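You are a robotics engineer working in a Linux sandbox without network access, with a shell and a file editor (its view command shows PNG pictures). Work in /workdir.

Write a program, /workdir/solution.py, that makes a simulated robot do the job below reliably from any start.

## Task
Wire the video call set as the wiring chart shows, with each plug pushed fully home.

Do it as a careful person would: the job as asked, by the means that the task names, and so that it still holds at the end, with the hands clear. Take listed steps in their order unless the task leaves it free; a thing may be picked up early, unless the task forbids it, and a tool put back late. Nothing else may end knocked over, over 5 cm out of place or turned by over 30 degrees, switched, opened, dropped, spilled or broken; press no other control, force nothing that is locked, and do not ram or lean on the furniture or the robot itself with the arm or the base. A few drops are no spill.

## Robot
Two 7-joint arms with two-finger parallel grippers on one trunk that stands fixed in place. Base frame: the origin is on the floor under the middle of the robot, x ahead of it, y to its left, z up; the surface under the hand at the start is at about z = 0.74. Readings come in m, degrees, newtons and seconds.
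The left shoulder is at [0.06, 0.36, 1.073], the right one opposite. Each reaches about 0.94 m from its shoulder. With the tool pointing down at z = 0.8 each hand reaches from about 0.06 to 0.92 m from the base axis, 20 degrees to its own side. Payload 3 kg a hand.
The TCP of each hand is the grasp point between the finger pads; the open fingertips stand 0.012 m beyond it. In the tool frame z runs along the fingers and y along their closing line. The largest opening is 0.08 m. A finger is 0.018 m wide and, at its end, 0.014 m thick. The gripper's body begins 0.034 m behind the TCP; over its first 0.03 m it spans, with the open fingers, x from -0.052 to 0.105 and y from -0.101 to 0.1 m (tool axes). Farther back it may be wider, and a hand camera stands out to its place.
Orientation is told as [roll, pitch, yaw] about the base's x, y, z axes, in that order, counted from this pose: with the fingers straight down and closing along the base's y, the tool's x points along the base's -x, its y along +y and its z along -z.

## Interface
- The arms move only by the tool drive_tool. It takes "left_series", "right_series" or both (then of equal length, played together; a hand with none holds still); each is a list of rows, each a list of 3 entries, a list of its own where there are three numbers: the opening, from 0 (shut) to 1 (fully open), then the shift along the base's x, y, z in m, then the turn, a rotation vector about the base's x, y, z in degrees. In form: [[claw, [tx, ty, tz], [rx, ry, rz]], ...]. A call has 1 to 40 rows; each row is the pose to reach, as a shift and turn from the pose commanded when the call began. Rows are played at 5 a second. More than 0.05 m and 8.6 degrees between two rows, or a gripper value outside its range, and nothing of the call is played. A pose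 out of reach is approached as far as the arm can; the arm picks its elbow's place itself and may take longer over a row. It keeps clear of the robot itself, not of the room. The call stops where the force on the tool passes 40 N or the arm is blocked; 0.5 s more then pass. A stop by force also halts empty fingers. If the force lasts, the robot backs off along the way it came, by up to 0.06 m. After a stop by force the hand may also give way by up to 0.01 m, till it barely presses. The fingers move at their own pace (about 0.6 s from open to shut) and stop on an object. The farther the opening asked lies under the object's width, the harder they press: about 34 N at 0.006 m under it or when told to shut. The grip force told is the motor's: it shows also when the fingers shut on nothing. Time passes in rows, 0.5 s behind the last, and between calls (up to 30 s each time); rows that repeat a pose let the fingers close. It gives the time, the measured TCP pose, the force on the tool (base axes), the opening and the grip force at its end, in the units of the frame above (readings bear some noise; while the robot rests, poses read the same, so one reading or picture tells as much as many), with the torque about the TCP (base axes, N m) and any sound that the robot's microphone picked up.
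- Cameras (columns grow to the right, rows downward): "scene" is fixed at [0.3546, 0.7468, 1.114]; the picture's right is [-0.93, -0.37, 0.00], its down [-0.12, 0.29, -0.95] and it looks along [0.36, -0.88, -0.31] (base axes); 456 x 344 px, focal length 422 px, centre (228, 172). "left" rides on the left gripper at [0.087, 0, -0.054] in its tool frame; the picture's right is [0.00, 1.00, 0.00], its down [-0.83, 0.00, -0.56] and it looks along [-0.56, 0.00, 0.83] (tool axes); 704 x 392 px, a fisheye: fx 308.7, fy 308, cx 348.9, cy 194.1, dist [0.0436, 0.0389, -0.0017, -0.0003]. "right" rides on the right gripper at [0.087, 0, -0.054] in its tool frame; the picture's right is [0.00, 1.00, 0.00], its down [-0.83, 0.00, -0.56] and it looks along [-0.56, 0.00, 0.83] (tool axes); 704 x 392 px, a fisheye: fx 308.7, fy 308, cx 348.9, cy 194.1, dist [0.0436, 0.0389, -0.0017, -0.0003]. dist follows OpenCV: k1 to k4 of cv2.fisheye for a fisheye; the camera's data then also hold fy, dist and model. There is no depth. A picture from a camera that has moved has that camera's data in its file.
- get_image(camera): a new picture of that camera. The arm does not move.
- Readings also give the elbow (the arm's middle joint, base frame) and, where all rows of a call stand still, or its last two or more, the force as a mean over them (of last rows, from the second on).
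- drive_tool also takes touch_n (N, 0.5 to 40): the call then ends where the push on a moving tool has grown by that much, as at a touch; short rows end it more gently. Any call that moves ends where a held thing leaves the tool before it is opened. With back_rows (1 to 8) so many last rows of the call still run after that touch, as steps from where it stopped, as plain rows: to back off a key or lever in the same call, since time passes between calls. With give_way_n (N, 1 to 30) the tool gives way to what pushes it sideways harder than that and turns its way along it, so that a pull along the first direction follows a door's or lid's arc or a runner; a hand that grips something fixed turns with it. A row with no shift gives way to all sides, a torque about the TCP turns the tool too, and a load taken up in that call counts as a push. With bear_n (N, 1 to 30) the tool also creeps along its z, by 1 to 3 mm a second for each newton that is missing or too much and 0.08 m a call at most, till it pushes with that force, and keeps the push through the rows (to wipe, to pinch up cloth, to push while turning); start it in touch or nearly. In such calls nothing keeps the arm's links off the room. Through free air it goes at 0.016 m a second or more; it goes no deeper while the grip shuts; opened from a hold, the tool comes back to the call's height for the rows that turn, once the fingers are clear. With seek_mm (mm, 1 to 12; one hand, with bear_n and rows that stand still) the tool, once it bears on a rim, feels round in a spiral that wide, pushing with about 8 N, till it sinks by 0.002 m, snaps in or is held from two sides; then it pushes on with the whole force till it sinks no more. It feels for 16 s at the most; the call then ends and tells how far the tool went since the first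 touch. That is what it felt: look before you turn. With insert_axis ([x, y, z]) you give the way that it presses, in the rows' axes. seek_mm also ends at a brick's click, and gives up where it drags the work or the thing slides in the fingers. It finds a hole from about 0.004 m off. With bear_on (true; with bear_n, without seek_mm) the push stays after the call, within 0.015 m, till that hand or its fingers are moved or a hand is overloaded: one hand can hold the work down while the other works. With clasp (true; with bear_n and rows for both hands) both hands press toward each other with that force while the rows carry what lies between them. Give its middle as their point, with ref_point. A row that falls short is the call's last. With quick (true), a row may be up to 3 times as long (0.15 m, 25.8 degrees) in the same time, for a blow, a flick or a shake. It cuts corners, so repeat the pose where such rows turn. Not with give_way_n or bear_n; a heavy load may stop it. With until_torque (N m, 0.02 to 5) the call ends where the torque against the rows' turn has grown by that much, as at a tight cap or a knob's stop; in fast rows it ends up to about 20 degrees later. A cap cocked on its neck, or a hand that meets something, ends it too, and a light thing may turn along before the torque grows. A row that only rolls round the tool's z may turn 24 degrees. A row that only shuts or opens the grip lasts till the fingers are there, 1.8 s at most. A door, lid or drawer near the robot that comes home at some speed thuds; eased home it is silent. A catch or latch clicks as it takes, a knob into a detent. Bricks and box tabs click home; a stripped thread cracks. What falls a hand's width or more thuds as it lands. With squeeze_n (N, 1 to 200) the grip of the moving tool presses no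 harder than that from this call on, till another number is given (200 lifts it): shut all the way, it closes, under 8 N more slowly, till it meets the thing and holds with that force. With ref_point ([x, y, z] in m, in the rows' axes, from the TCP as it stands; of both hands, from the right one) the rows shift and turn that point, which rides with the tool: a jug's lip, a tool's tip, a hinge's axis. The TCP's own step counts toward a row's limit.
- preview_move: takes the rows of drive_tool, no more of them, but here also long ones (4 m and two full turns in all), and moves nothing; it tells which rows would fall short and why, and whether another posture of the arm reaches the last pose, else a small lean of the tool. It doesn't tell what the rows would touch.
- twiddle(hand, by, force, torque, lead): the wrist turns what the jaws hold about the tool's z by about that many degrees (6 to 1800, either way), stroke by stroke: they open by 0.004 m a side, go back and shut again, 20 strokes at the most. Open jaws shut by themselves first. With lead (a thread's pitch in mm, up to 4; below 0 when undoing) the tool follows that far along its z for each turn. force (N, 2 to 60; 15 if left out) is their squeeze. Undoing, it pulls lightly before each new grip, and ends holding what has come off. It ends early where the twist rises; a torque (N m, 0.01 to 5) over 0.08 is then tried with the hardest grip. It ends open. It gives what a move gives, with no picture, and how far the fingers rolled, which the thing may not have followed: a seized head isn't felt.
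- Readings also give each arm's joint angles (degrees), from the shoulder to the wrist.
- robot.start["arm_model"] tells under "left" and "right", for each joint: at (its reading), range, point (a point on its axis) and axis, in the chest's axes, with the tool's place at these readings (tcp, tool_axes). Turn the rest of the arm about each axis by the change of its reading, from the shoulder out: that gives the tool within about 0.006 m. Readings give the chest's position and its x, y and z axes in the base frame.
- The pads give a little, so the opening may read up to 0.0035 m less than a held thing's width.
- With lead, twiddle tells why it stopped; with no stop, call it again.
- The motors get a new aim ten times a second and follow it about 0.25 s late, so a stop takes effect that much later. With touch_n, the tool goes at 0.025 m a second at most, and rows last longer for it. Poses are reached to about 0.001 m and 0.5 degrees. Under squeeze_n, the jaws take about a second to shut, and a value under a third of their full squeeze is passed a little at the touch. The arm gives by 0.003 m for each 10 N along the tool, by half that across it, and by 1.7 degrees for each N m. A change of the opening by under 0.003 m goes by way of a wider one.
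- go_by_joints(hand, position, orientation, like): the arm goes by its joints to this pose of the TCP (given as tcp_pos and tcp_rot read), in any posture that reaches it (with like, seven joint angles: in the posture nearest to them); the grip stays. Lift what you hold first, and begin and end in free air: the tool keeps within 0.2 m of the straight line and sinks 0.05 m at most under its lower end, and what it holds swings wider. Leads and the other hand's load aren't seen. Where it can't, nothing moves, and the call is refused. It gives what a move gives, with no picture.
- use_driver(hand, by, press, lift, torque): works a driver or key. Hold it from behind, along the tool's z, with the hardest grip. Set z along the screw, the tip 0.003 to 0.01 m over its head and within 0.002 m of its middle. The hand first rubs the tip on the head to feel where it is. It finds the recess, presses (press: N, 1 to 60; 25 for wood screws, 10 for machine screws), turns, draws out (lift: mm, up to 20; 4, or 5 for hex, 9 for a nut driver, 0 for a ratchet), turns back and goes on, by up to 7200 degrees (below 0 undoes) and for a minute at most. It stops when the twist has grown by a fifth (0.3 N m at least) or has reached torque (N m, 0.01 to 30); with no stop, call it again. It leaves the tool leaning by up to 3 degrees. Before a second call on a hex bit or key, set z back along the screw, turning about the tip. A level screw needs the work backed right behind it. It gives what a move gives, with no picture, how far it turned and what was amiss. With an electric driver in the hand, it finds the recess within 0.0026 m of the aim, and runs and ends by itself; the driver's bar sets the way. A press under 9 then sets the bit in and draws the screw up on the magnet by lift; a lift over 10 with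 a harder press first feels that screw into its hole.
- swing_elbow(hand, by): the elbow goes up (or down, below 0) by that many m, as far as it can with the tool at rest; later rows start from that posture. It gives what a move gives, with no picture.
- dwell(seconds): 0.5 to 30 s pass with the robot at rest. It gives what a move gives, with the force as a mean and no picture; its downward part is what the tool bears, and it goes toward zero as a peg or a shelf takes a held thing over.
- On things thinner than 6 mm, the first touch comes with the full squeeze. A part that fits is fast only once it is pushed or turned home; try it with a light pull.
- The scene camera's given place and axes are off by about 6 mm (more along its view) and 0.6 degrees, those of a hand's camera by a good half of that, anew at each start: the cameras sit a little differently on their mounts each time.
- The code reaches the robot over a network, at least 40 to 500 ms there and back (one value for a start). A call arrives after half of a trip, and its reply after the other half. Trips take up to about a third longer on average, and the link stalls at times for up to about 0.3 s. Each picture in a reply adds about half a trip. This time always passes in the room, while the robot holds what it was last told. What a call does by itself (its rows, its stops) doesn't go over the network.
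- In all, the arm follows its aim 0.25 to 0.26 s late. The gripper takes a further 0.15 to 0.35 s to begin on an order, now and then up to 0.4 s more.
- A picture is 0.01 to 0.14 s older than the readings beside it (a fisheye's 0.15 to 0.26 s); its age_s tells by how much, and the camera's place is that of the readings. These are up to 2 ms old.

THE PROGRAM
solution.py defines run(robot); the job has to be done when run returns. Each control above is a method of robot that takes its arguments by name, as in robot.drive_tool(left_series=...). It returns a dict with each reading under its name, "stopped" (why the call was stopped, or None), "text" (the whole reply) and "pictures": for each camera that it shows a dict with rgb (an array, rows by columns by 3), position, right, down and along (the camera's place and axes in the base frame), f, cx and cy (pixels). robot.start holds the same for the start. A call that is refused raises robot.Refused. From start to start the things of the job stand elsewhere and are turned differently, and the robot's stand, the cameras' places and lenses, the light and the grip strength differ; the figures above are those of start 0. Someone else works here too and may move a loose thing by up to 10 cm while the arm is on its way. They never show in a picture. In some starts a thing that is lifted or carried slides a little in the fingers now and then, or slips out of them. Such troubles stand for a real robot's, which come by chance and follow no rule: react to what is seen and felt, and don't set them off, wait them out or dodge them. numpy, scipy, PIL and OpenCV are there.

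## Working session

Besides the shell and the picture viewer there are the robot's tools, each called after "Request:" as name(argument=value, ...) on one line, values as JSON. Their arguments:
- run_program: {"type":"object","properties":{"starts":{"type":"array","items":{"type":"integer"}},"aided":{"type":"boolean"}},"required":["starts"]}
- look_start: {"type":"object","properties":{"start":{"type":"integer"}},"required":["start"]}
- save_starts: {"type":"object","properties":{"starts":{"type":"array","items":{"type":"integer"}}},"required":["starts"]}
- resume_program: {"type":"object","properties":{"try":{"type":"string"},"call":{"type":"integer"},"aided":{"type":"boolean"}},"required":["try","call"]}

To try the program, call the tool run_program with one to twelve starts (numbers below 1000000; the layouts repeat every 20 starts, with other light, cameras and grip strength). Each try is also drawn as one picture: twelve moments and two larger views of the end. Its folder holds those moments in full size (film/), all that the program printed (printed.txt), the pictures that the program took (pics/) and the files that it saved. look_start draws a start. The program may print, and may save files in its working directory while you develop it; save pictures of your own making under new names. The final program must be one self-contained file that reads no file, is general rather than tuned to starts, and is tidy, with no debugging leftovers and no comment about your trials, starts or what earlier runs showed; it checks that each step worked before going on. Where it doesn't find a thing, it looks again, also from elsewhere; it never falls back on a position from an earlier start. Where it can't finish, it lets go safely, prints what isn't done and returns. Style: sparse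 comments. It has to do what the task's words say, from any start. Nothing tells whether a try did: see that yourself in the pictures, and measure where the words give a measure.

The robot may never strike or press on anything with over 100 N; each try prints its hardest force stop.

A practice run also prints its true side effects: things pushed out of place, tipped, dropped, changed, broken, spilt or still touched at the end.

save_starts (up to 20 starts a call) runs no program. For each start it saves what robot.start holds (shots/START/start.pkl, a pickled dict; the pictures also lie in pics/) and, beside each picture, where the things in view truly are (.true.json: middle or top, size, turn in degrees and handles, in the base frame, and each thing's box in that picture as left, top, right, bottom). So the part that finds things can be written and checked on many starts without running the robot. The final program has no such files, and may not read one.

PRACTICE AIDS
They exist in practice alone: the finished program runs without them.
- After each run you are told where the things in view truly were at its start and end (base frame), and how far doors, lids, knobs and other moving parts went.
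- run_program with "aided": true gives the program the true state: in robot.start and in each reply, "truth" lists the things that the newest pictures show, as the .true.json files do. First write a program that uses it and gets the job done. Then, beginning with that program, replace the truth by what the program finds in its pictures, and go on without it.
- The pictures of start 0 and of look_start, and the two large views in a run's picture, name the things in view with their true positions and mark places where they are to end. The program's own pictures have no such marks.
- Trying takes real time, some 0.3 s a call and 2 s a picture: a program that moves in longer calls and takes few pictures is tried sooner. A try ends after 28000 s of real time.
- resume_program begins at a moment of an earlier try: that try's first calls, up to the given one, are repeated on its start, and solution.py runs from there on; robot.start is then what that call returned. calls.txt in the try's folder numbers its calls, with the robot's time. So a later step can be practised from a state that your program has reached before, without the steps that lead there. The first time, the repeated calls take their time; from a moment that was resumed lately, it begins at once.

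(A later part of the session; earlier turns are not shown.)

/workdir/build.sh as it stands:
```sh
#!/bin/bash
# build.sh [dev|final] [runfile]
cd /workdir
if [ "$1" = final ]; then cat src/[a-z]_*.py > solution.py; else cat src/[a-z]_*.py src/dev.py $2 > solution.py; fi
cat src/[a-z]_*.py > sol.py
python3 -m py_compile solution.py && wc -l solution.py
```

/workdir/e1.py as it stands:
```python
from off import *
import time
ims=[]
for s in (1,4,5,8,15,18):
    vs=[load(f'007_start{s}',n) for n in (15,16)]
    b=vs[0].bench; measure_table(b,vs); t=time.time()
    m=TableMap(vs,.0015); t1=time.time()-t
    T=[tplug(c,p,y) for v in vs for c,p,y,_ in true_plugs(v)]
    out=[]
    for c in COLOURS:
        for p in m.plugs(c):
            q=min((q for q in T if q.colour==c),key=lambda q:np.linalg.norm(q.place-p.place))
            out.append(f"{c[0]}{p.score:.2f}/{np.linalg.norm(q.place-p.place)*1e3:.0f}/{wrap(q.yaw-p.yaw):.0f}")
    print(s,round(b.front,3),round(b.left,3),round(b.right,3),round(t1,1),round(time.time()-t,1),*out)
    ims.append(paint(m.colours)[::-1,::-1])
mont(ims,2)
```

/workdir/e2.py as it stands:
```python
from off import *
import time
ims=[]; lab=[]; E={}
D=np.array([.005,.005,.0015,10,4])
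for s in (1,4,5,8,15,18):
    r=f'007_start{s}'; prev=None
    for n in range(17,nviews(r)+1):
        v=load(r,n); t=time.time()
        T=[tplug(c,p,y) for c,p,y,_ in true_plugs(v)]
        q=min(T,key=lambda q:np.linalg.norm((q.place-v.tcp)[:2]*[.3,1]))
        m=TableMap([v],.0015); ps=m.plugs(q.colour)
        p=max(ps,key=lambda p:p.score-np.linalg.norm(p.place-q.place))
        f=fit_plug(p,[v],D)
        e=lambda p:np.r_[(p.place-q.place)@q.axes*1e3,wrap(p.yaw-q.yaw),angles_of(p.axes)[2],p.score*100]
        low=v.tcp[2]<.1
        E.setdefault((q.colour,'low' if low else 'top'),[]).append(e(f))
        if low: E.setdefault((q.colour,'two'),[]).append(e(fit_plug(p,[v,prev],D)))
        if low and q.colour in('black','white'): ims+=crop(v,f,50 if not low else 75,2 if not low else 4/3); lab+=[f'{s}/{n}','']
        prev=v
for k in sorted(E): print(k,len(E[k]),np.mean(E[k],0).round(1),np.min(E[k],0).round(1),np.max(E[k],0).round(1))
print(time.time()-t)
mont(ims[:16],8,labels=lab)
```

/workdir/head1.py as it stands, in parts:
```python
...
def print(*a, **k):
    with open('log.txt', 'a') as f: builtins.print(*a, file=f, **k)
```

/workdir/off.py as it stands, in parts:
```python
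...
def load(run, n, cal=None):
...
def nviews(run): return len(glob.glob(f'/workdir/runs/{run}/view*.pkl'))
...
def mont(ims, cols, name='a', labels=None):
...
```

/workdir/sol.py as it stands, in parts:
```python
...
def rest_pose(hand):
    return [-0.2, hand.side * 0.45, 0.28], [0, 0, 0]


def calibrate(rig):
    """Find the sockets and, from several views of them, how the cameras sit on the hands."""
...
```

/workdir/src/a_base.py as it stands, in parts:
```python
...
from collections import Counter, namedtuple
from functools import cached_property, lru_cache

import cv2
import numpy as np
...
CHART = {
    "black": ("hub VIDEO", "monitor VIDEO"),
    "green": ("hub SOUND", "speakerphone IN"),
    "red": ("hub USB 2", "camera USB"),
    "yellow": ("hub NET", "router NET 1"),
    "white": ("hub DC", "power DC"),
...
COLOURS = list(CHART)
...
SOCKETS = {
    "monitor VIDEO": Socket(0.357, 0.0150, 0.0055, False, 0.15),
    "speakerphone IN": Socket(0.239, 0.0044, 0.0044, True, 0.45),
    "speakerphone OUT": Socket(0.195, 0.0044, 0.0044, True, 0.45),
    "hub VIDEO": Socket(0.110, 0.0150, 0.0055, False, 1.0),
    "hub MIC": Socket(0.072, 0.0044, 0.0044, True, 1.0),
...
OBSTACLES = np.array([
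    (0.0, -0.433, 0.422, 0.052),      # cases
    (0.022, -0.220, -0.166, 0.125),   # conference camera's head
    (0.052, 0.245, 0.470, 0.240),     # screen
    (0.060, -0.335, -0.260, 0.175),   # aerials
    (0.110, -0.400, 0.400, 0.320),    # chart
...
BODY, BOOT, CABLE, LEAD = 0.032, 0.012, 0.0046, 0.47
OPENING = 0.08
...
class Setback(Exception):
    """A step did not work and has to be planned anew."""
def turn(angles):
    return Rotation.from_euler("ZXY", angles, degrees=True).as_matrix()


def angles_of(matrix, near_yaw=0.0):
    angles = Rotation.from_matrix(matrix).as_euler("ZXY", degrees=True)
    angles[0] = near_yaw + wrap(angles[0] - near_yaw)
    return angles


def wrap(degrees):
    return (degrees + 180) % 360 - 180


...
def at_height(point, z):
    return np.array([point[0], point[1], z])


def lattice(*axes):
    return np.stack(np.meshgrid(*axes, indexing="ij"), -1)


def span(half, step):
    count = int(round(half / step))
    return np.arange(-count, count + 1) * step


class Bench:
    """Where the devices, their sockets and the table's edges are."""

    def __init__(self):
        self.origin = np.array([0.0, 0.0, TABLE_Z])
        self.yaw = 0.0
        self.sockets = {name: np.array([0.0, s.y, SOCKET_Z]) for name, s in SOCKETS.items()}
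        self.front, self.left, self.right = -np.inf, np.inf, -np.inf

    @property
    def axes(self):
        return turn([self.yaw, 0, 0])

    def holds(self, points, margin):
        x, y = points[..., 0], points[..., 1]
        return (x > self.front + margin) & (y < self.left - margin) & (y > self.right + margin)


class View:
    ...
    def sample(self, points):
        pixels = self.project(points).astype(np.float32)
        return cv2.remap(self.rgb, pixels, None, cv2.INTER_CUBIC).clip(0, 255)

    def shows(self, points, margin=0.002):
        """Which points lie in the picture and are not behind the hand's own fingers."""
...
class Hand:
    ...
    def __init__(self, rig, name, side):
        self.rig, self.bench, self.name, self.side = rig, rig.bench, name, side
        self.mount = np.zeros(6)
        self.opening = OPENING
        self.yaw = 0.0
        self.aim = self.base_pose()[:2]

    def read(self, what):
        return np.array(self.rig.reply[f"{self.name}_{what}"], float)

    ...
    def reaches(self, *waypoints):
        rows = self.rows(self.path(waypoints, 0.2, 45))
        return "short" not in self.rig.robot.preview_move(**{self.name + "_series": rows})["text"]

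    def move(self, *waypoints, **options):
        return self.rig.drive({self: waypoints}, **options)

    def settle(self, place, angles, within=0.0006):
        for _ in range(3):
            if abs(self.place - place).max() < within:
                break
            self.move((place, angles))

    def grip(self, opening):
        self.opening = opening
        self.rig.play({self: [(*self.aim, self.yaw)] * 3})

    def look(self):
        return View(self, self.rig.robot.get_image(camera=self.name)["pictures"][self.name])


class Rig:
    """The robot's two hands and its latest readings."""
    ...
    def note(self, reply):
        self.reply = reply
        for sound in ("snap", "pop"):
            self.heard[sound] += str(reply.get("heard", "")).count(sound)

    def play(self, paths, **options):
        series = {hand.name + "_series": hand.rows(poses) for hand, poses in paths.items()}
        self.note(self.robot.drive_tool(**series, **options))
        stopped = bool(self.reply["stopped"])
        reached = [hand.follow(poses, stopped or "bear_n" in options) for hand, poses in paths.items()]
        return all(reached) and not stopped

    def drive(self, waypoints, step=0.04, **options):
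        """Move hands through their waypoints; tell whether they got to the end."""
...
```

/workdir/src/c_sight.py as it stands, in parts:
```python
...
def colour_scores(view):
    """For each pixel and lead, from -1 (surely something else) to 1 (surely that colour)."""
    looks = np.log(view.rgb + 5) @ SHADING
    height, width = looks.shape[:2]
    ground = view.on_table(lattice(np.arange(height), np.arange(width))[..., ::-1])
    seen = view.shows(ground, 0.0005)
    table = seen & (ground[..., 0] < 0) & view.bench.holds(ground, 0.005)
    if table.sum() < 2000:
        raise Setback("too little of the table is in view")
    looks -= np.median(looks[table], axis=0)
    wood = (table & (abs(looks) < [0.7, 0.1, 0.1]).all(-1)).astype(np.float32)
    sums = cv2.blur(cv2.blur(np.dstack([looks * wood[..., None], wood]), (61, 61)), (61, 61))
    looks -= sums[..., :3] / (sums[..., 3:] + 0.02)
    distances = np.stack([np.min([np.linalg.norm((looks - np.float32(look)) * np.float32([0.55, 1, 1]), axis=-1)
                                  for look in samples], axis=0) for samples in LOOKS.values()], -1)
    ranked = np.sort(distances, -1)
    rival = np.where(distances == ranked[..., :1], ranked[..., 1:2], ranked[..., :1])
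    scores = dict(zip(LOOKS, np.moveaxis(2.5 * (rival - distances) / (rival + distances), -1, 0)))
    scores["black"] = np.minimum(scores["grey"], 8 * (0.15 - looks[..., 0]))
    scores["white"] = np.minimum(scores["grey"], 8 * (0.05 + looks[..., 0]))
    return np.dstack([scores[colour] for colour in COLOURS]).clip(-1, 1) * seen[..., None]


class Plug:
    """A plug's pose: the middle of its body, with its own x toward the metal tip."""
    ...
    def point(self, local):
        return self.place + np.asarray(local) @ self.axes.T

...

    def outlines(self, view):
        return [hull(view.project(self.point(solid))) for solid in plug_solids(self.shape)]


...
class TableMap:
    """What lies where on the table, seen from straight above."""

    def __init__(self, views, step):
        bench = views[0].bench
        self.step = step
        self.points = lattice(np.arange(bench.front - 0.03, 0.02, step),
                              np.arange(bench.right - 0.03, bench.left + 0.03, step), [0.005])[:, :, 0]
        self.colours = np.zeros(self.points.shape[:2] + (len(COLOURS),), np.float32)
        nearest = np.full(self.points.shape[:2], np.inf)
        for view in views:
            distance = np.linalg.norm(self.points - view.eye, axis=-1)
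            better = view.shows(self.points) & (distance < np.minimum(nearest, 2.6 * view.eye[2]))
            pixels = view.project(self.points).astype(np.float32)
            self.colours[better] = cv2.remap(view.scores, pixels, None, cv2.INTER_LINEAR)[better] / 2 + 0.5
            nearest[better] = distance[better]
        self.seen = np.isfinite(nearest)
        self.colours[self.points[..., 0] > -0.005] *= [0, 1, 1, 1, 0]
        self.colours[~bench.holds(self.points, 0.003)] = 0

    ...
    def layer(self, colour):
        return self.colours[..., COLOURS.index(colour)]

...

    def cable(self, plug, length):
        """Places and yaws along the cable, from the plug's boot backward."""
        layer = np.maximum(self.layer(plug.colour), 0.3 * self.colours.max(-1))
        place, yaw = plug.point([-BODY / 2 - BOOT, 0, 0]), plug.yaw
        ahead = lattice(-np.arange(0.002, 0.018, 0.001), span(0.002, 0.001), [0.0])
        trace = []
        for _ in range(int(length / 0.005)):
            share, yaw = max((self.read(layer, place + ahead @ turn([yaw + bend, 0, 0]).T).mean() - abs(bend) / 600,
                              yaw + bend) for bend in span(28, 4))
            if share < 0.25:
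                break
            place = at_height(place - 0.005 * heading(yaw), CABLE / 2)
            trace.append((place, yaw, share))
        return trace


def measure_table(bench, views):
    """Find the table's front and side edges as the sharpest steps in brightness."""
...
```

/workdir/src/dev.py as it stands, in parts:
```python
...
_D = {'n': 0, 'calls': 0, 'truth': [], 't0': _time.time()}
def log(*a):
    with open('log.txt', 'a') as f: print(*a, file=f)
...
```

View /workdir/v/a.png

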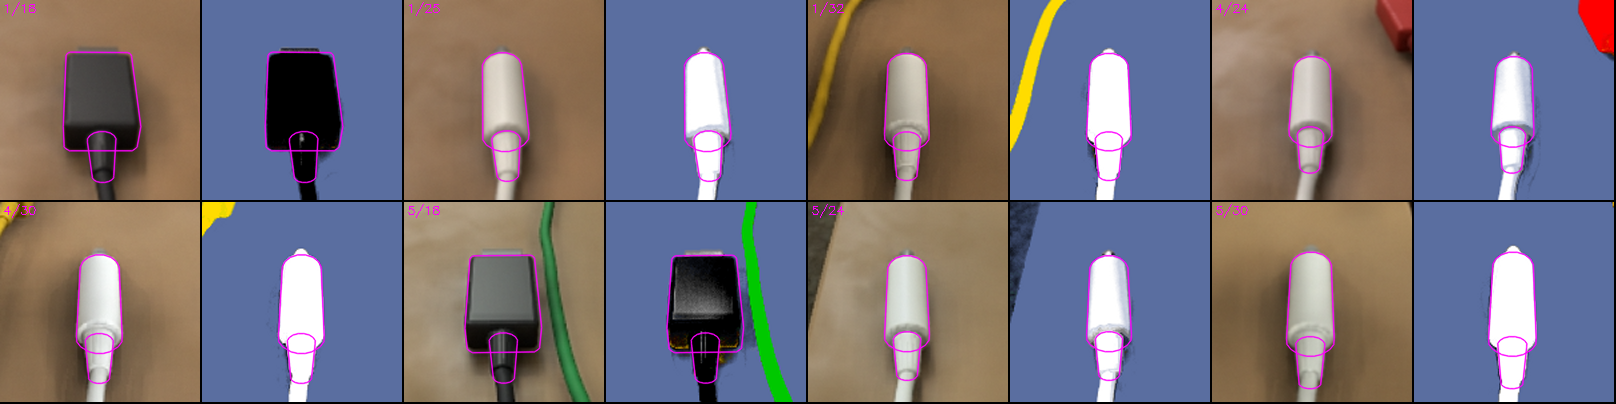

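```bash
cd /workdir && python3 - <<'EOF'
s=open('/workdir/src/c_sight.py').read()
s=s.replace("8 * (0.05 + looks[..., 0])","8 * (0.25 + looks[..., 0])")
s=s.replace('''    def __init__(self, views, step):
        bench = views[0].bench
        self.step = step
''','''    step = 0.0015

    def __init__(self, views):
        bench, step = views[0].bench, self.step
''')
s=s.replace("lattice(np.arange(bench.front - 0.03, 0.02, step),\n                              np.arange(bench.right - 0.03, bench.left + 0.03, step), [0.005])","lattice(np.arange(bench.front, 0.02, step), np.arange(bench.right, bench.left, step),\n                              [0.005])")
s=s.replace("trace.append((place, yaw, share))","trace.append((place, yaw))")
s=s.replace('''    def cable(self, plug, length):''','''    def heights(self, colour, plugged):
        """Roughly how high the other leads, and all that rises to a socket, stand."""
        heights = np.zeros(self.seen.shape)
        for other in COLOURS:
            there = self.layer(other) > 0.6
            if other != colour:
                thick = ndimage.binary_dilation(ndimage.distance_transform_edt(there) > 3.4, iterations=4)
                heights = np.max([heights, CABLE * there, 0.013 * thick], axis=0)
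            for name in plugged.intersection(CHART[other]):
                rising = there & (np.hypot(self.points[..., 0], self.points[..., 1] - SOCKETS[name].y) < 0.12)
                heights[ndimage.binary_dilation(rising, iterations=4)] = 0.03
        return heights

    def cable(self, plug, length):''')
open('/workdir/src/c_sight.py','w').write(s)
for f in ('e1.py','e2.py'):
    t=open(f).read().replace(',.0015)',')'); open(f,'w').write(t)

s=open('/workdir/src/a_base.py').read()
s=s.replace('''class Bench:''','''def clearance(place, angles, opening):
    """The gap between a hand in this pose and the devices."""
    parts = [lattice([-0.009, 0.009], [-opening / 2 - thick, opening / 2 + thick], [z])
             for thick, z in ((0.014, -0.012), (0.026, 0.022), (0.032, 0.034))]
    parts += [lattice([-0.018, 0.018], span(0.1, 0.005), [0.034]),
              lattice([-0.03, 0.03], span(0.1, 0.025), [0.07]),
              lattice([0.052], span(0.04, 0.02), [0.042, 0.082]),
              lattice([-0.115, -0.09, -0.06], [-0.03, 0.03], [0.046, 0.09]),
              lattice([-0.05, 0.0, 0.05], span(0.05, 0.025), [0.12, 0.2, 0.28])]
    x, y, z = (place + np.concatenate([part.reshape(-1, 3) for part in parts]) @ turn(angles).T).T[..., None]
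    front, right, left, top = OBSTACLES.T
    return np.max([front - x, right - y, y - left, z - top], axis=0).min()


class Bench:''')
s=s.replace('''    def settle(self,''','''    def route(self, place, angles, height):
        """Waypoints up, across and down, as far back from the devices as the hand needs."""
        start, tilt = self.place, self.angles
        first, last = (at_height(point, max(point[2], height)) for point in (start, place))
        for back in (0.0, -0.07, -0.11, -0.16):
            ends = [np.r_[min(point[0], back), point[1:], turned] for point, turned in ((first, tilt), (last, angles))]
            if all(clearance(pose[:3], pose[3:], OPENING) > 0.015 for pose in np.linspace(*ends, 25)):
                break
        points = [np.r_[start, tilt], np.r_[first, tilt], *ends, np.r_[last, angles], np.r_[place, angles]]
        kept = [new for old, new in zip(points, points[1:]) if not np.allclose(old, new)] or points[-1:]
        return [(pose[:3], pose[3:]) for pose in kept for _ in range(2)][:-1]

    def travel(self, place, angles, height=0.09, **options):
        if not self.move(*self.route(place, angles, height), **options):
            raise Setback(self.rig.reply["stopped"] or f"the {self.name} hand fell short")

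    def raise_elbow(self):
        for _ in range(3):
            if abs(self.read("joint angles")[2]) > 20:
                self.rig.note(self.rig.robot.swing_elbow(hand=self.name, by=0.2))

    def settle(self,''')
open('/workdir/src/a_base.py','w').write(s)
EOF
cat > src/d_grasp.py <<'EOF'


Grasp = namedtuple("Grasp", "cost kind place angles width")
HOLD_BACK = 0.003
PLAY = 0.009


def seated(bench, colour, name):
    return Plug(colour, bench.sockets[name] - [BODY / 2, 0, 0], np.eye(3))


def lean_at(socket):
    """How far the hand has to lean back to clear the devices with the plug home."""
    place = socket + [-BODY / 2 - HOLD_BACK, 0, 0.009]
    return next((lean for lean in (-12, -15, -18) if clearance(place, [0, 0, lean], 0.03) > 0.004), -21)


def plan_grasps(plug, table, heights, lean):
    """Ways to take hold of a plug. Only the kind "inserting" is fit to push it into a socket."""
    shape = plug.shape
    deepest = max(plug.place[2] - shape.height / 2 - 0.002, 0.0)
    highest = deepest + (shape.height / 2 - 0.0008 if shape.round else shape.height - 0.0045)
    holds = []
    for back in (HOLD_BACK, 0.007, -0.002):
        place = plug.point([-back, 0, 0])
        extra = 40 * abs(back - HOLD_BACK)
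        if lean is not None and back > 0:
            holds.append((extra, "inserting", place, plug.yaw, lean, shape.width, deepest, highest))
        holds += [(2 + extra, "body", place, plug.yaw + flip, 0, shape.width, deepest, highest) for flip in (0, 180)]
    for count, (place, yaw) in enumerate(table.cable(plug, 0.15)[2:]):
        holds += [(3.5 + 0.08 * count, "cable", place, yaw + flip, 0, CABLE, 0.0, 0.0021) for flip in (0, 180)]

    grasps = []
    for cost, kind, place, yaw, pitch, width, lowest, limit in holds:
        yaw, reach = wrap(yaw), (width + PLAY) / 2 + 0.014
        axes = turn([yaw, 0, 0])
        spine = place + lattice(span(0.011, 0.001), [0.0], [0.0]) @ axes.T
        if table.read(table.layer(plug.colour), spine).mean() < 0.8:
            continue
        sole = lattice(span(0.01, 0.001), np.arange(width / 2 + 0.001, reach + 0.001, 0.001), [0.0])
        under = np.array([table.read(heights, place + sole * [1, side, 1] @ axes.T).ravel() for side in (1, -1)])
        floor = max(np.percentile(under, 93, axis=1).max() - 0.001, lowest)
        corners = lattice([-0.009, 0.009], [-reach, reach], [0.0]).reshape(-1, 3)
        for roll, rise in product((0, 3, -3, 6, -6, 9, -9), (0.0, 0.0015, 0.003)):
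            angles = np.array([yaw, roll, pitch], float)
            tips = floor + rise + 0.0008 - (corners @ turn(angles).T)[:, 2].min()
            down = turn(angles) @ [0, 0, -1.0]
            z = tips - 0.012 * down[2]
            tcp = at_height(place - axes[:, 1] * (z - place[2]) * np.tan(np.radians(roll)), z)
            if tips <= limit and clearance(tcp, angles, width + PLAY) > 0.002:
                awkward = 150 * (tips - lowest) + abs(roll) / 20 + 2 * (under > 0).mean() + max(abs(yaw) - 100, 0) / 25
                grasps.append(Grasp(cost + awkward, kind, tcp, angles, width))
                break
    return grasps


def free_spot(plug, goal, yaw, table, heights, bench, anchor):
    """A clear place near the goal to lay the plug, within reach of its lead's fixed end if it has one."""
    spots = at_height(goal, 0) + lattice(span(0.12, 0.01), span(0.12, 0.01), [0.0]).reshape(-1, 3)
    spots = spots[bench.holds(spots, 0.055) & (spots[:, 0] < -0.115)]
    around = lattice(np.arange(-0.04, 0.03, 0.002), span(0.038, 0.002), [0.0]).reshape(-1, 3) @ turn([yaw, 0, 0]).T
    cost = np.linalg.norm(spots - goal, axis=-1) + 400 * table.read(heights, spots[:, None] + around).mean(1)
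    if anchor is not None:
        cost += 20 * (np.linalg.norm(spots - anchor + [0.08, 0, 0], axis=-1) - (LEAD - 0.06)).clip(0)
    return at_height(spots[cost.argmin()], plug.place[2])
EOF
cat > src/e_job.py <<'EOF'


Task = namedtuple("Task", "plug socket")


class Job:
    """Sort the leads to their sides, plug in the hub ends, then the far ends, and check them all."""

    def __init__(self, robot):
        self.rig = Rig(robot)
        self.bench = self.rig.bench
        self.plugged, self.checked = set(), set()
        self.tries, self.misses = Counter(), Counter()

    def hand_for(self, *places):
        def stretch(hand):
            shoulder = (hand.shoulder - self.bench.origin) @ self.bench.axes
            return max(np.linalg.norm(place - shoulder) for place in places)
        return min(self.rig.hands, key=stretch)

    def send(self, hand, place, angles):
        """Bring an empty hand to a pose, with the other one out of its way."""
        idle = self.rig.other(hand)
        if np.linalg.norm(idle.place - rest_pose(idle)[0]) > 0.02:
            idle.travel(*rest_pose(idle))
        hand.opening = OPENING
        hand.travel(place, angles)

    def survey(self):
        self.rig.drive({hand: hand.route([-0.13, hand.side * 0.28, 0.28], [0, 0, 20], 0.1) for hand in self.rig.hands})
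        for hand in self.rig.hands:
            hand.raise_elbow()
        views = [hand.look() for hand in self.rig.hands]
        if not np.isfinite(self.bench.front):
            measure_table(self.bench, views)
        return TableMap(views)

    def loose_plugs(self, table, colour):
        taken = [self.bench.sockets[name] for name in CHART[colour] if name in self.plugged]
        plugs = [plug for plug in table.plugs(colour) if plug.score > 0.66
                 and not any(np.linalg.norm((plug.place - socket)[:2]) < 0.04 for socket in taken)]
        return plugs[:2 - len(taken)]

    def grasps(self, task, table):
        plug = task.plug
        lean = lean_at(self.bench.sockets[task.socket]) if task.socket else None
        grasps = plan_grasps(plug, table, table.heights(plug.colour, self.plugged), lean)
        grasps = [g._replace(cost=g.cost + 1.5 * self.misses[plug.colour, task.socket, g.kind]) for g in grasps]
        return sorted(grasps, key=lambda grasp: grasp.cost)

    def next_task(self, table):
        """The most useful thing to do now; a task without a socket draws a lead over to its own side."""
        ranked = []
        for colour, (inner, outer) in CHART.items():
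            side = np.sign(SOCKETS[outer].y)
            plugs = sorted(self.loose_plugs(table, colour), key=lambda plug: side * plug.place[1])
            if len(plugs) == 2 and side * plugs[0].place[1] < -0.04 and side * plugs[1].place[1] < 0.49 \
                    and self.tries[colour, None] < 4:
                task, rank = Task(plugs[1], None), 0
            elif plugs and inner not in self.plugged:
                task, rank = Task(plugs[0], inner), 40 - 40 * abs(SOCKETS[inner].y) + 8 * (2 - len(plugs))
            elif plugs:
                task, rank = Task(plugs[-1], outer), 50 + 20 * abs(SOCKETS[outer].y)
            else:
                continue
            if self.tries[colour, task.socket] < 12:
                effort = min([grasp.cost for grasp in self.grasps(task, table)] + [7])
                ranked.append((rank + effort + 2 * max(self.tries[colour, task.socket] - 1, 0), task))
        return min(ranked, key=lambda entry: entry[0])[1] if ranked else None

    def perform(self, task, overview):
        colour = task.plug.colour
        self.tries[colour, task.socket] += 1
        hand = self.hand_for(task.plug.place, self.bench.sockets[task.socket or CHART[colour][1]])
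        self.send(hand, [min(task.plug.place[0] + 0.03, -0.05), task.plug.place[1], 0.12], [0, 0, 0])
        above = hand.look()
        table = TableMap([above])
        near = [plug for plug in table.plugs(colour) if np.linalg.norm(plug.place - task.plug.place) < 0.025]
        if not near or near[0].score < task.plug.score - 0.25:
            raise Setback("the plug is no longer where it was seen")
        plug = fit_plug(near[0], [above], [0.005, 0.005, 0.0012, 10, 4])
        task = Task(plug, task.socket)
        for grasp in self.grasps(task, table)[:8]:
            if grasp.cost < 8 and hand.reaches((grasp.place + [0, 0, 0.05], grasp.angles), (grasp.place, grasp.angles)):
                break
        else:
            return self.rake(hand, plug)
        try:
            plug = self.take(hand, plug, grasp, above)
            if grasp.kind == "inserting":
                self.insert(hand, plug, task.socket)
            else:
                self.shift(hand, Task(plug, task.socket), overview)
        except Setback:
            self.misses[colour, task.socket, grasp.kind] += 1
            raise

    def rake(self, hand, plug):
        """Draw a plug that cannot be gripped away from the devices with the shut fingertips."""
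        angles = [0, 0, -24]
        x, y = min(plug.place[0] + plug.shape.width / 2 + 0.008, -0.017), plug.place[1]
        hand.opening = 0.0
        hand.travel([x, y, 0.05], angles)
        touched = not hand.move(([x, y, 0.0165], angles), touch_n=3, step=0.004)
        z = hand.place[2]
        if z < 0.037:
            end = [max(x - 0.075, self.bench.front + 0.07), y, z]
            hand.move((end, angles), step=0.005, **({"bear_n": 4} if touched else {"touch_n": 6}))
        hand.move((at_height(hand.place, 0.08), angles))

    def take(self, hand, plug, grasp, above):
        """Grip the plug after a last look; return where it lies."""
        hand.opening = grasp.width + PLAY
        hand.travel(grasp.place + [0, 0, 0.05], grasp.angles)
        close = hand.look()
        place, angles = grasp.place, grasp.angles
        if grasp.kind != "cable":
            exact = fit_plug(plug, [above, close], [0.003, 0.003, 0.002, 5, 4])
            if exact.score < plug.score - 0.35:
                raise Setback("the plug is no longer where it was seen")
            place = place + (exact.place - plug.place) * [1, 1, 0]
            angles = angles + [wrap(exact.yaw - plug.yaw), 0, 0]
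            plug = exact
        hand.settle(place + [0, 0, 0.028], angles, 0.001)
        hand.move((place, angles), touch_n=4, step=0.005)
        if hand.place[2] > place[2] + 0.003:
            raise Setback("the fingers met something beside the plug")
        hand.grip(0.0)
        if not grasp.width - 0.0032 < hand.gap < grasp.width + 0.001:
            raise Setback("the fingers did not close on the plug alone")
        return plug

    def shift(self, hand, task, table):
        """Lay the held lead's plug where it is easy to grip, or at its own end of the table."""
        plug, bench = task.plug, self.bench
        fixed = [bench.sockets[name] for name in CHART[plug.colour] if name in self.plugged]
        if task.socket:
            wish = [-0.17, bench.sockets[task.socket][1], 0] - plug.place
            goal, yaw = plug.place + wish.clip(-0.06, 0.06), plug.yaw - np.clip(plug.yaw / 3, -50, 50)
        elif SOCKETS[CHART[plug.colour][1]].y > 0:
            goal, yaw = np.array([min(plug.place[0], -0.12), bench.left - 0.06, 0]), 80
        else:
            goal, yaw = np.array([min(plug.place[0], -0.12), bench.right + 0.06, 0]), -80
        spot = free_spot(plug, goal, yaw, table, table.heights(plug.colour, self.plugged), bench, (fixed or [None])[0])
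        twist = np.clip(wrap(yaw - plug.yaw), -60, 60)
        place = spot + turn([twist, 0, 0]) @ (hand.place - plug.place)
        angles = [np.clip(hand.angles[0] + twist, -115, 115), 0, 0]
        hand.travel(at_height(place, 0.04), angles, height=0.055, step=0.025)
        hand.move((at_height(place, 0.017), angles), touch_n=3, step=0.005)

    def insert(self, hand, plug, name):
        shape, socket = plug.shape, self.bench.sockets[name]
        held = plug.within(hand.place, hand.angles)
        held = Plug(plug.colour, held.place * [1, 0, 1], turn([0, 0, angles_of(held.axes)[2]]))
        inward = 0.04 * np.sign(socket[1]) * (not name.startswith("hub"))
        for offset in ([0, 0, 0], [0, 0, 0.002], [0, 0, -0.002]):
            hand.travel([-0.095, socket[1] - inward, 0.045], [0, 0, 0], height=0.055, step=0.025)
            view = hand.look()
            seen = fit_plug(held.carried(hand.place, hand.angles), [view], [0.003, 0.0007, 0.003, 2, 8])
            held = seen.within(hand.place, hand.angles)
            angles = angles_of(held.axes.T) * [1, 0, 1]
            home = socket - turn(angles) @ held.point([BODY / 2, 0, 0])
            if seen.score < 0.3 or angles[2] < -32 or clearance(home, angles, shape.width + PLAY) < 0.001:
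                raise Setback("the plug has slid in the fingers")
            mouth = home + offset - [shape.tip + 0.005, 0, 0]
            if not hand.move((mouth - [0.02, 0, -0.004], angles), (mouth - [0.01, 0, 0], angles), (mouth, angles), step=0.02):
                raise Setback("the plug did not get to the socket")
            hand.settle(mouth, angles)
            snaps = self.rig.heard["snap"]
            hand.press(bear_n=18, seek_mm=4)
            if self.rig.heard["snap"] > snaps and hand.place[0] > home[0] - 0.005:
                self.plugged.add(name)
                return
            hand.move(([mouth[0] - 0.01, *hand.place[1:]], hand.angles), step=0.005)
        raise Setback("the plug would not go in")

    def let_go(self, hand):
        """Set down whatever still hangs in the fingers, open them a little and lift clear."""
        if hand.opening == 0 and hand.gap > 0.001:
            if hand.place[2] > 0.028 and not self.at_socket(hand):
                place = np.r_[min(hand.place[0], -0.15), hand.place[1], 0.05]
                angles = [hand.angles[0], 0, -10]
                hand.move((place, angles), step=0.02)
                hand.move((at_height(place, 0.017), angles), touch_n=3, step=0.005)
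            hand.grip(hand.gap + 0.008)
        if hand.place[2] < 0.07:
            hand.move((at_height(hand.place, 0.085), hand.angles), step=0.02)

    def at_socket(self, hand):
        return any(np.linalg.norm(hand.place - self.bench.sockets[name] + [0.02, 0, -0.009]) < 0.015
                   for name in self.plugged)

    def inspect(self):
        """Look at each plugged socket; strike off those whose plug is not there or not home."""
        for name in sorted(self.plugged, key=lambda name: SOCKETS[name].y):
            colour = next(colour for colour in CHART if name in CHART[colour])
            home = seated(self.bench, colour, name)
            hand = self.hand_for(home.place)
            self.send(hand, [-0.045, home.place[1], 0.09], [0, 0, 0])
            plug = fit_plug(home, [hand.look()], [0.004, 0.0005, 0.0003, 1, 1])
            if plug.score > 0.4 and plug.place[0] > home.place[0] - 0.003:
                self.checked.add(name)
            else:
                self.plugged.discard(name)

    def work(self):
        calibrate(self.rig)
        for _ in range(45):
            pops = self.rig.heard["pop"]
            if len(self.plugged) < 2 * len(CHART):
                table = self.survey()
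                task = self.next_task(table)
                if task is None:
                    return
                self.checked.clear()
                try:
                    self.perform(task, table)
                except Setback as setback:
                    print(f"{task.plug.colour} lead: {setback}")
                for hand in self.rig.hands:
                    self.let_go(hand)
            if len(self.plugged) == 2 * len(CHART) or self.rig.heard["pop"] > pops:
                self.inspect()
            if len(self.checked) == 2 * len(CHART):
                return

    def finish(self):
        for hand in self.rig.hands:
            self.let_go(hand)
            hand.travel(*rest_pose(hand))
        missing = [f"{colour} lead at {name}" for colour in CHART for name in CHART[colour] if name not in self.plugged]
        print("Not done: " + ", ".join(missing) if missing else "All five leads are wired as the chart shows.")


def run(robot):
    job = Job(robot)
    try:
        job.work()
    except (Setback, robot.Refused) as trouble:
        print(f"Stopped: {trouble}")
    job.finish()
EOF
python3 - <<'EOF'
s=open('/workdir/src/a_base.py').read()
s=s.replace("lru_cache\n","lru_cache\nfrom itertools import product\n",1)
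s=s.replace('''        self.mount = np.zeros(6)
''','''        self.shoulder = np.add(rig.reply["chest position"], rig.reply["arm_model"][name]["point"][0])
        self.mount = np.zeros(6)
''')
s=s.replace('''    def look(self):''','''    def press(self, **options):
        self.rig.play({self: [(*self.aim, self.yaw)] * 11}, insert_axis=self.bench.axes[:, 0].tolist(), **options)

    def look(self):''')
open('/workdir/src/a_base.py','w').write(s)
s=open('/workdir/src/c_sight.py').read()
s=s.replace('''    def outlines(self, view):''','''    def within(self, place, angles):
        """This plug's pose as told from a hand in the given pose."""
        return Plug(self.colour, (self.place - place) @ turn(angles), turn(angles).T @ self.axes)

    def carried(self, place, angles):
        return Plug(self.colour, place + turn(angles) @ self.place, turn(angles) @ self.axes)

    def outlines(self, view):''')
open('/workdir/src/c_sight.py','w').write(s)
EOF
cat >> src/dev.py <<'EOF'
def _true(bench, truth):
    out = []
    for t in truth:
        if 'plug' in t['name']:
            out.append((t['name'].split()[0], (np.array(t['centre']) - bench.origin) @ bench.axes, wrap(t['yaw'] + 90 - bench.yaw), t.get('tilt')))
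    return out
def _s(p): return f"{p.colour} {p.place} yaw {p.yaw:.0f} pitch {angles_of(p.axes)[2]:.1f} sc {p.score:.2f}"
_fit = fit_plug
def fit_plug(guess, views, doubt):
    p = _fit(guess, views, doubt); e = ''
    mid = p.point([(p.shape.tip - BOOT) / 2, 0, 0])
    T = [t for t in _true(views[-1].bench, views[-1].truth) if t[0] == p.colour]
    if T:
        t = min(T, key=lambda t: np.linalg.norm(t[1] - mid))
        e = f"TRUEERR {((mid - t[1]) @ turn([p.yaw, 0, 0]) * 1e3).round(1)} yaw {wrap(2 * (p.yaw - t[2])) / 2:.0f} tilt {t[3]}"
    log('  fit', [v.n for v in views], _s(p), 'moved', ((p.place - guess.place) @ guess.axes * 1e3).round(1), angles_of(guess.axes.T @ p.axes).round(1), e)
    _pickle.dump((p.colour, guess.place, guess.axes, p.place, p.axes, doubt, [v.n for v in views]), open('fit%03d.pkl' % views[-1].n, 'wb'))
    return p
def _wrap(cls, name, before=None, after=None):
    f = getattr(cls, name)
    def g(self, *a, **k):
        if before: log(before(self, *a, **k))
        try: r = f(self, *a, **k)
        except Setback as e:
            if name == 'perform': log('SETBACK', str(e)[:150])
            raise
        if after: log(after(self, r, *a, **k))
        return r
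    setattr(cls, name, g)
_wrap(Job, 'perform', lambda s, t, *a: f"TASK t={s.rig.reply['time_s']} real={_time.time() - _D['t0']:.0f} view {_D['n']} {t.socket} {_s(t.plug)}", lambda s, r, t, *a: f"END {len(s.plugged)}")
_wrap(Job, 'take', lambda s, h, p, g, *a: f"GRASP {h.name} {g.kind} cost {g.cost:.2f} {g.place} {g.angles.round(0)}", lambda s, r, h, p, g, *a: f"  gap {p.colour} {g.kind} {(h.gap - g.width) * 1e3:.1f} force {h.read('grasp_force')}")
_wrap(Job, 'rake', lambda s, h, p: f"RAKE {h.name}")
_wrap(Job, 'inspect', lambda s: "INSPECT", lambda s, r: f"INSPECTED {len(s.checked)} {len(s.plugged)}")
_wrap(Hand, 'raise_elbow', None, lambda s, r: f"  . elbow {s.name} {s.read('joint angles').round()} {s.read('elbow')} {s.place}")
_wrap(Hand, 'reaches', None, lambda s, r, *a: f"  . reaches {r}")
EOF
./build.sh dev
```

```text
1075 solution.py
```

Request:
run_program(starts=[0,1,4], aided=true)

```text
start 0: the program ran to its end; ended at 885 s after 448 calls; force stops 0; side effects: none; picture: runs/008_start0/film.png
truly, at the start (base frame, m): black lead middle [0.739, 0.013, 0.743]; black plug middle [0.766, -0.246, 0.746], turned -174.0 degrees; black plug middle [0.713, 0.274, 0.746], turned 6.0 degrees; green lead middle [0.614, 0.022, 0.743]; green plug middle [0.609, -0.242, 0.746], turned 178.0 degrees; green plug middle [0.619, 0.286, 0.746], turned -1.0 degrees; red lead middle [0.677, -0.024, 0.743]; red plug middle [0.676, 0.238, 0.746], turned 0.0 degrees; red plug middle [0.677, -0.285, 0.746], turned -180.0 degrees; yellow lead middle [0.553, -0.117, 0.743]; yellow plug middle [0.586, 0.143, 0.746], turned -8.0 degrees; yellow plug middle [0.533, -0.38, 0.746], turned 177.0 degrees; white lead middle [0.547, 0.009, 0.744]; white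 plug middle [0.542, 0.266, 0.746], turned -1.0 degrees; white plug middle [0.643, -0.218, 0.747], turned -132.0 degrees
truly, at the end (base frame, m): black lead middle [0.653, 0.234, 0.753]; black plug middle [0.78, 0.118, 0.767], turned -90.0 degrees; black plug middle [0.78, 0.365, 0.767], turned -90.0 degrees; green lead middle [0.648, 0.142, 0.752]; green plug middle [0.783, 0.044, 0.766], turned -90.0 degrees; green plug middle [0.783, 0.247, 0.766], turned -90.0 degrees; red lead middle [0.646, -0.108, 0.751]; red plug middle [0.78, -0.028, 0.766], turned -90.0 degrees; red plug middle [0.781, -0.185, 0.766], turned -90.0 degrees; yellow lead middle [0.649, -0.16, 0.754]; yellow plug middle [0.782, -0.064, 0.766], turned -89.0 degrees; yellow plug middle [0.782, -0.269, 0.767], turned -89.0 degrees; white lead middle [0.66, -0.247, 0.756]; white plug middle [0.78, -0.1, 0.767], turned 91.0 degrees; white plug middle [0.781, -0.395, 0.767], turned 90.0 degrees
yellow lead: the fingers met something beside the plug
yellow lead: the fingers met something beside the plug
white lead: the fingers met something beside the plug
All five leads are wired as the chart shows.

start 1: the program ran to its end; ended at 867 s after 392 calls; force stops 1, the hardest at 40 N; side effects: none; picture: runs/008_start1/film.png
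truly, at the start (base frame, m): black lead middle [0.658, 0.163, 0.743]; black plug middle [0.663, -0.098, 0.746], turned -179.0 degrees; black plug middle [0.652, 0.425, 0.746], turned 1.0 degrees; green lead middle [0.584, 0.097, 0.743]; green plug middle [0.581, -0.167, 0.746], turned 179.0 degrees; green plug middle [0.588, 0.361, 0.746], turned -1.0 degrees; red lead middle [0.73, -0.209, 0.743]; red plug middle [0.72, 0.052, 0.746], turned 2.0 degrees; red plug middle [0.739, -0.471, 0.746], turned -178.0 degrees; yellow lead middle [0.609, -0.1, 0.743]; yellow plug middle [0.647, 0.161, 0.746], turned -8.0 degrees; yellow plug middle [0.57, -0.36, 0.746], turned 172.0 degrees; white lead middle [0.54, -0.005, 0.743]; white plug middle [0.528, 0.256, 0.746], turned 2.0 degrees; white plug middle [0.551, -0.267, 0.746], turned -178.0 degrees
truly, at the end (base frame, m): black lead middle [0.603, 0.234, 0.752]; black plug middle [0.73, 0.118, 0.767], turned -90.0 degrees; black plug middle [0.73, 0.365, 0.766], turned -90.0 degrees; green lead middle [0.598, 0.142, 0.752]; green plug middle [0.733, 0.044, 0.766], turned -90.0 degrees; green plug middle [0.733, 0.247, 0.766], turned -90.0 degrees; red lead middle [0.599, -0.113, 0.75]; red plug middle [0.73, -0.028, 0.766], turned -90.0 degrees; red plug middle [0.73, -0.185, 0.766], turned -90.0 degrees; yellow lead middle [0.597, -0.161, 0.753]; yellow plug middle [0.731, -0.065, 0.766], turned -87.0 degrees; yellow plug middle [0.732, -0.269, 0.766], turned -90.0 degrees; white lead middle [0.61, -0.247, 0.754]; white plug middle [0.73, -0.101, 0.766], turned -88.0 degrees; white plug middle [0.73, -0.395, 0.767], turned -90.0 degrees
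red lead: stopped in row 9 (right hand): the held thing left the tool; the commanded pose is now the measured one
All five leads are wired as the chart shows.

start 4: the program ran to its end; ended at 840 s after 432 calls; force stops 0; side effects: av yellow lead a on the floor; av yellow lead b on the floor; picture: runs/008_start4/film.png
truly, at the start (base frame, m): black lead middle [0.712, 0.124, 0.743]; black plug middle [0.708, -0.137, 0.746], turned 180.0 degrees; black plug middle [0.715, 0.386, 0.746], turned -1.0 degrees; green lead middle [0.66, 0.048, 0.743]; green plug middle [0.704, -0.209, 0.746], turned -162.0 degrees; green plug middle [0.649, 0.311, 0.746], turned 5.0 degrees; red lead middle [0.671, -0.068, 0.744]; red plug middle [0.616, 0.188, 0.746], turned 10.0 degrees; red plug middle [0.725, -0.323, 0.746], turned -167.0 degrees; yellow lead middle [0.6, -0.204, 0.744]; yellow plug middle [0.508, 0.038, 0.747], turned 28.0 degrees; yellow plug middle [0.618, -0.462, 0.746], turned 177.0 degrees; white lead middle [0.578, -0.124, 0.743]; white plug middle [0.578, 0.138, 0.746], turned 0.0 degrees; white plug middle [0.58, -0.386, 0.746], turned -180.0 degrees
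truly, at the end (base frame, m): black lead middle [0.603, 0.238, 0.75]; black plug middle [0.73, 0.118, 0.766], turned -90.0 degrees; black plug middle [0.73, 0.365, 0.766], turned -90.0 degrees; green lead middle [0.639, 0.079, 0.757]; green plug middle [0.733, 0.043, 0.766], turned -88.0 degrees; green plug middle [0.733, 0.247, 0.766], turned -89.0 degrees; red lead middle [0.595, -0.101, 0.75]; red plug middle [0.73, -0.028, 0.766], turned -90.0 degrees; red plug middle [0.73, -0.185, 0.767], turned -90.0 degrees; yellow lead middle [0.46, -0.141, 0.009]; yellow plug middle [0.266, -0.145, 0.007], turned -47.0 degrees; white lead middle [0.649, -0.195, 0.761]; white plug middle [0.73, -0.099, 0.766], turned -93.0 degrees; white plug middle [0.731, -0.394, 0.766], turned -91.0 degrees
Not done: yellow lead at hub NET, yellow lead at router NET 1
```

```bash
cd /workdir; cat > brief.sh <<'EOF'
#!/bin/bash
grep -v "^  \. " /workdir/runs/$1/log.txt | grep -v -E "^(adjust|END)" | sed -E 's/  +/ /g; s/([0-9]\.[0-9]{3})[0-9]/\1/g' | cut -c1-200
EOF
chmod +x brief.sh; ./brief.sh 008_start4 | grep -v -E "fit|gap"; echo; ./brief.sh 008_start0 | grep -v -E "fit|gap"
```

```text
TASK t=51.8 real=425 view 16 None white [-0.167 -0.396 0.006] yaw -90 pitch 0.0 sc 0.93
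GRASP right body cost 2.12 [-0.167 -0.391 0.012] [-89. 0. 0.]
TASK t=84.0 real=472 view 20 None green [-0.098 0.301 0.006 ] yaw 98 pitch 0.0 sc 0.95
GRASP left body cost 2.69 [-0.098 0.298 0.015] [95. -3. 0.]
TASK t=118.7 real=522 view 24 None red [-0.075 -0.144 0.006 ] yaw -90 pitch 0.0 sc 0.99
GRASP right body cost 2.84 [-0.076 -0.142 0.015] [-85. 6. 0.]
TASK t=155.0 real=580 view 28 None green [-0.119 0.135 0.006] yaw 90 pitch 0.0 sc 0.93
GRASP left body cost 2.12 [-0.120 0.133 0.012] [91. 0. 0.]
TASK t=187.6 real=630 view 32 None red [-0.074 -0.220 0.006 ] yaw -83 pitch 0.0 sc 0.99
GRASP right body cost 2.93 [-0.075 -0.218 0.017] [-82. 3. 0.]
TASK t=220.6 real=679 view 36 None green [-0.125 0.228 0.006] yaw 90 pitch 0.0 sc 0.94
GRASP left body cost 2.12 [-0.125 0.226 0.012] [89. 0. 0.]
TASK t=252.0 real=720 view 40 None red [-0.131 -0.223 0.006 ] yaw -90 pitch 0.0 sc 1.00
GRASP right body cost 2.12 [-0.131 -0.220 0.012] [-90. 0. 0.]
TASK t=283.8 real=768 view 44 None green [-0.131 0.235 0.006 ] yaw 90 pitch 0.0 sc 0.96
GRASP left body cost 2.12 [-0.131 0.232 0.012] [89. 0. 0.]
TASK t=316.6 real=820 view 48 None red [-0.137 -0.222 0.006] yaw -90 pitch 0.0 sc 1.00
GRASP right body cost 2.12 [-0.136 -0.219 0.012] [-90. 0. 0.]
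TASK t=349.1 real=863 view 52 None black [-0.035 0.441 0.006] yaw 90 pitch 0.0 sc 0.96
RAKE left
TASK t=370.2 real=887 view 55 None black [-0.108 0.423 0.006 ] yaw 120 pitch 0.0 sc 0.97
GRASP left body cost 2.12 [-0.108 0.42 0.012] [-60. 0. 0.]
TASK t=400.2 real=922 view 59 hub DC white [-0.207 0.003 0.006] yaw 98 pitch 0.0 sc 0.85
GRASP right inserting cost 0.40 [-0.206 -0.000 0.014] [ 96. 0. -12.]
TASK t=495.4 real=1093 view 66 hub VIDEO black [-0.042 0.018 0.006 ] yaw -75 pitch 0.0 sc 0.92
GRASP left inserting cost 1.53 [-0.046 0.019 0.018] [-77. 9. -12.]
TASK t=540.7 real=1162 view 71 hub USB 2 red [-0.159 -0.024 0.006 ] yaw 98 pitch 0.0 sc 0.98
GRASP right inserting cost 1.12 [-0.159 -0.029 0.018 ] [ 94. 0. -12.]
TASK t=578.5 real=1227 view 76 hub SOUND green [-0.125 -0.279 0.006] yaw -68 pitch 0.0 sc 0.96
GRASP right body cost 2.92 [-0.126 -0.277 0.016] [-65. 0. 0.]
TASK t=605.9 real=1266 view 80 hub SOUND green [-0.216 -0.214 0.006 ] yaw -68 pitch 0.0 sc 0.95
GRASP left inserting cost 0.40 [-0.217 -0.213 0.014] [-66. 0. -12.]
TASK t=645.7 real=1321 view 85 camera USB red [-0.126 -0.489 0.006 ] yaw -83 pitch 0.0 sc 0.98
GRASP right inserting cost 0.54 [-0.126 -0.485 0.015 ] [-83. 0. -18.]
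TASK t=683.3 real=1370 view 90 speakerphone IN green [-0.092 0.459 0.006] yaw 90 pitch 0.0 sc 0.96
GRASP left body cost 2.12 [-0.093 0.455 0.012] [84. 0. 0.]
TASK t=712.5 real=1413 view 94 monitor VIDEO black [-0.129 0.513 0.006 ] yaw 68 pitch 0.0 sc 0.92
GRASP left inserting cost 0.40 [-0.130 0.508 0.014] [ 71. 0. -12.]
TASK t=749.9 real=1462 view 99 speakerphone IN green [-0.152 0.415 0.006 ] yaw 75 pitch 0.0 sc 0.95
GRASP left inserting cost 0.40 [-0.152 0.412 0.014] [ 72. 0. -12.]
TASK t=795.5 real=1524 view 104 power DC white [-0.29 -0.126 0.006] yaw -90 pitch 0.0 sc 0.91
GRASP right inserting cost 0.42 [-0.290 -0.123 0.014] [-92. 0. -12.]

TASK t=55.5 real=426 view 16 None green [-0.179 0.277 0.006 ] yaw 90 pitch 0.0 sc 0.94
GRASP left body cost 2.12 [-0.179 0.274 0.012] [89. 0. 0.]
TASK t=93.5 real=481 view 20 None red [-0.120 -0.294 0.006 ] yaw -90 pitch 0.0 sc 0.99
GRASP right body cost 2.12 [-0.120 -0.291 0.012] [-90. 0. 0.]
TASK t=128.6 real=527 view 24 None yellow [-0.266 -0.387 0.006] yaw -90 pitch 0.0 sc 0.98
GRASP right body cost 2.12 [-0.264 -0.383 0.012] [-92. 0. 0.]
TASK t=163.2 real=575 view 28 None black [-0.083 0.268 0.006 ] yaw 98 pitch 0.0 sc 0.96
GRASP left body cost 2.72 [-0.085 0.264 0.015] [96. -3. 0.]
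TASK t=197.4 real=618 view 32 None white [-0.149 -0.222 0.006] yaw -53 pitch 0.0 sc 0.95
GRASP right body cost 2.91 [-0.151 -0.219 0.016] [-53. 0. 0.]
TASK t=231.1 real=673 view 36 hub VIDEO black [-0.063 0.015 0.006 ] yaw -83 pitch 0.0 sc 0.95
GRASP left inserting cost 1.15 [-0.066 0.018 0.017] [-81. 6. -12.]
TASK t=283.8 real=739 view 41 hub SOUND green [-0.192 0.010 0.006 ] yaw -90 pitch 0.0 sc 0.94
GRASP left inserting cost 0.40 [-0.193 0.013 0.014] [-91. 0. -12.]
TASK t=331.5 real=813 view 46 hub USB 2 red [-0.126 -0.024 0.006 ] yaw 90 pitch 0.0 sc 0.98
GRASP right inserting cost 0.40 [-0.125 -0.028 0.014] [ 88. 0. -12.]
TASK t=375.4 real=869 view 51 hub DC white [-0.254 -0.027 0.006] yaw 90 pitch 0.0 sc 0.83
GRASP right cable cost 5.27 [-0.245 -0.171 0.012] [92. 0. 0.]
TASK t=407.5 real=912 view 55 hub DC white [-0.231 -0.070 0.006] yaw 82 pitch 0.0 sc 0.81
GRASP right cable cost 5.53 [-0.258 -0.227 0.012] [77. 0. 0.]
TASK t=439.4 real=956 view 59 hub DC white [-0.209 -0.019 0.006] yaw 82 pitch 0.0 sc 0.85
GRASP right cable cost 5.68 [-0.253 -0.182 0.012] [63. 0. 0.]
TASK t=470.1 real=1011 view 63 hub NET yellow [-0.23 -0.075 0.006] yaw 38 pitch 0.0 sc 0.94
GRASP right cable cost 3.98 [-0.275 -0.117 0.012] [49. 0. 0.]
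SETBACK the fingers met something beside the plug
TASK t=491.7 real=1044 view 67 hub NET yellow [-0.23 -0.073 0.006] yaw 38 pitch 0.0 sc 0.93
GRASP right cable cost 5.41 [-0.272 -0.113 0.012] [45. 0. 0.]
SETBACK the fingers met something beside the plug
TASK t=513.3 real=1078 view 71 hub DC white [-0.251 -0.057 0.006] yaw 38 pitch 0.0 sc 0.82
GRASP right cable cost 3.68 [-0.280 -0.089 0.012] [46. 0. 0.]
SETBACK the fingers met something beside the plug
TASK t=534.8 real=1107 view 75 hub NET yellow [-0.23 -0.075 0.006] yaw 38 pitch 0.0 sc 0.94
GRASP right cable cost 6.67 [-0.262 -0.103 0.012] [41. 0. 0.]
TASK t=565.0 real=1145 view 79 hub NET yellow [-0.161 -0.049 0.006] yaw 38 pitch 0.0 sc 0.96
GRASP right inserting cost 0.40 [-0.164 -0.052 0.014] [ 32. 0. -12.]
TASK t=606.4 real=1202 view 84 hub DC white [-0.249 -0.06 0.006] yaw 38 pitch 0.0 sc 0.87
GRASP right inserting cost 0.40 [-0.250 -0.062 0.014] [ 41. 0. -12.]
TASK t=652.9 real=1261 view 89 camera USB red [-0.129 -0.477 0.006 ] yaw -75 pitch 0.0 sc 0.98
GRASP right inserting cost 0.54 [-0.131 -0.471 0.015 ] [-76. 0. -18.]
TASK t=693.6 real=1313 view 94 speakerphone IN green [-0.188 0.468 0.006] yaw 90 pitch 0.0 sc 0.96
GRASP left inserting cost 0.40 [-0.189 0.466 0.014] [ 85. 0. -12.]
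TASK t=733.3 real=1364 view 99 router NET 1 yellow [-0.279 -0.442 0.006] yaw -98 pitch 0.0 sc 0.98
GRASP right inserting cost 0.40 [-0.277 -0.437 0.014] [-99. 0. -12.]
TASK t=771.6 real=1428 view 104 monitor VIDEO black [-0.119 0.54 0.006] yaw 82 pitch 0.0 sc 0.94
GRASP left inserting cost 0.40 [-0.120 0.537 0.014] [ 82. 0. -12.]
TASK t=811.4 real=1475 view 109 power DC white [-0.222 -0.462 0.006] yaw -75 pitch 0.0 sc 0.97
GRASP right inserting cost 0.40 [-0.223 -0.457 0.014] [-73. 0. -12.]
INSPECT
INSPECTED 10 10
```

```bash
cd /workdir && cat > surv.py <<'EOF'
from off import *
import sys
run=sys.argv[1]; N=nviews(run); ims=[]; lab=[]
sel=[int(x) for x in sys.argv[2].split(',')] if len(sys.argv)>2 else None
res=float(sys.argv[3]) if len(sys.argv)>3 else .0028
n=15
while n<N:
    d=pickle.load(open(f'runs/{run}/view{n:03d}.pkl','rb'))
    if d['tool'][0][2]>1.0 and d['name']=='left' and (sel is None or sel[0]<=n<=sel[-1]):
        row=[]
        for k,ys in ((n,np.arange(.63,0,-res)),(n+1,np.arange(0,-.64,-res))):
            v=load(run,k); row.append(v.sample(lattice(np.arange(.03,-.34,-res),ys,[.004])[:,:,0]))
        ims.append(np.hstack(row)); lab.append(n)
    n+=1
mont(ims,max(1,int(1400/ims[0].shape[1])),labels=lab)
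EOF
python3 surv.py 008_start4
```

```text
(no output)
```

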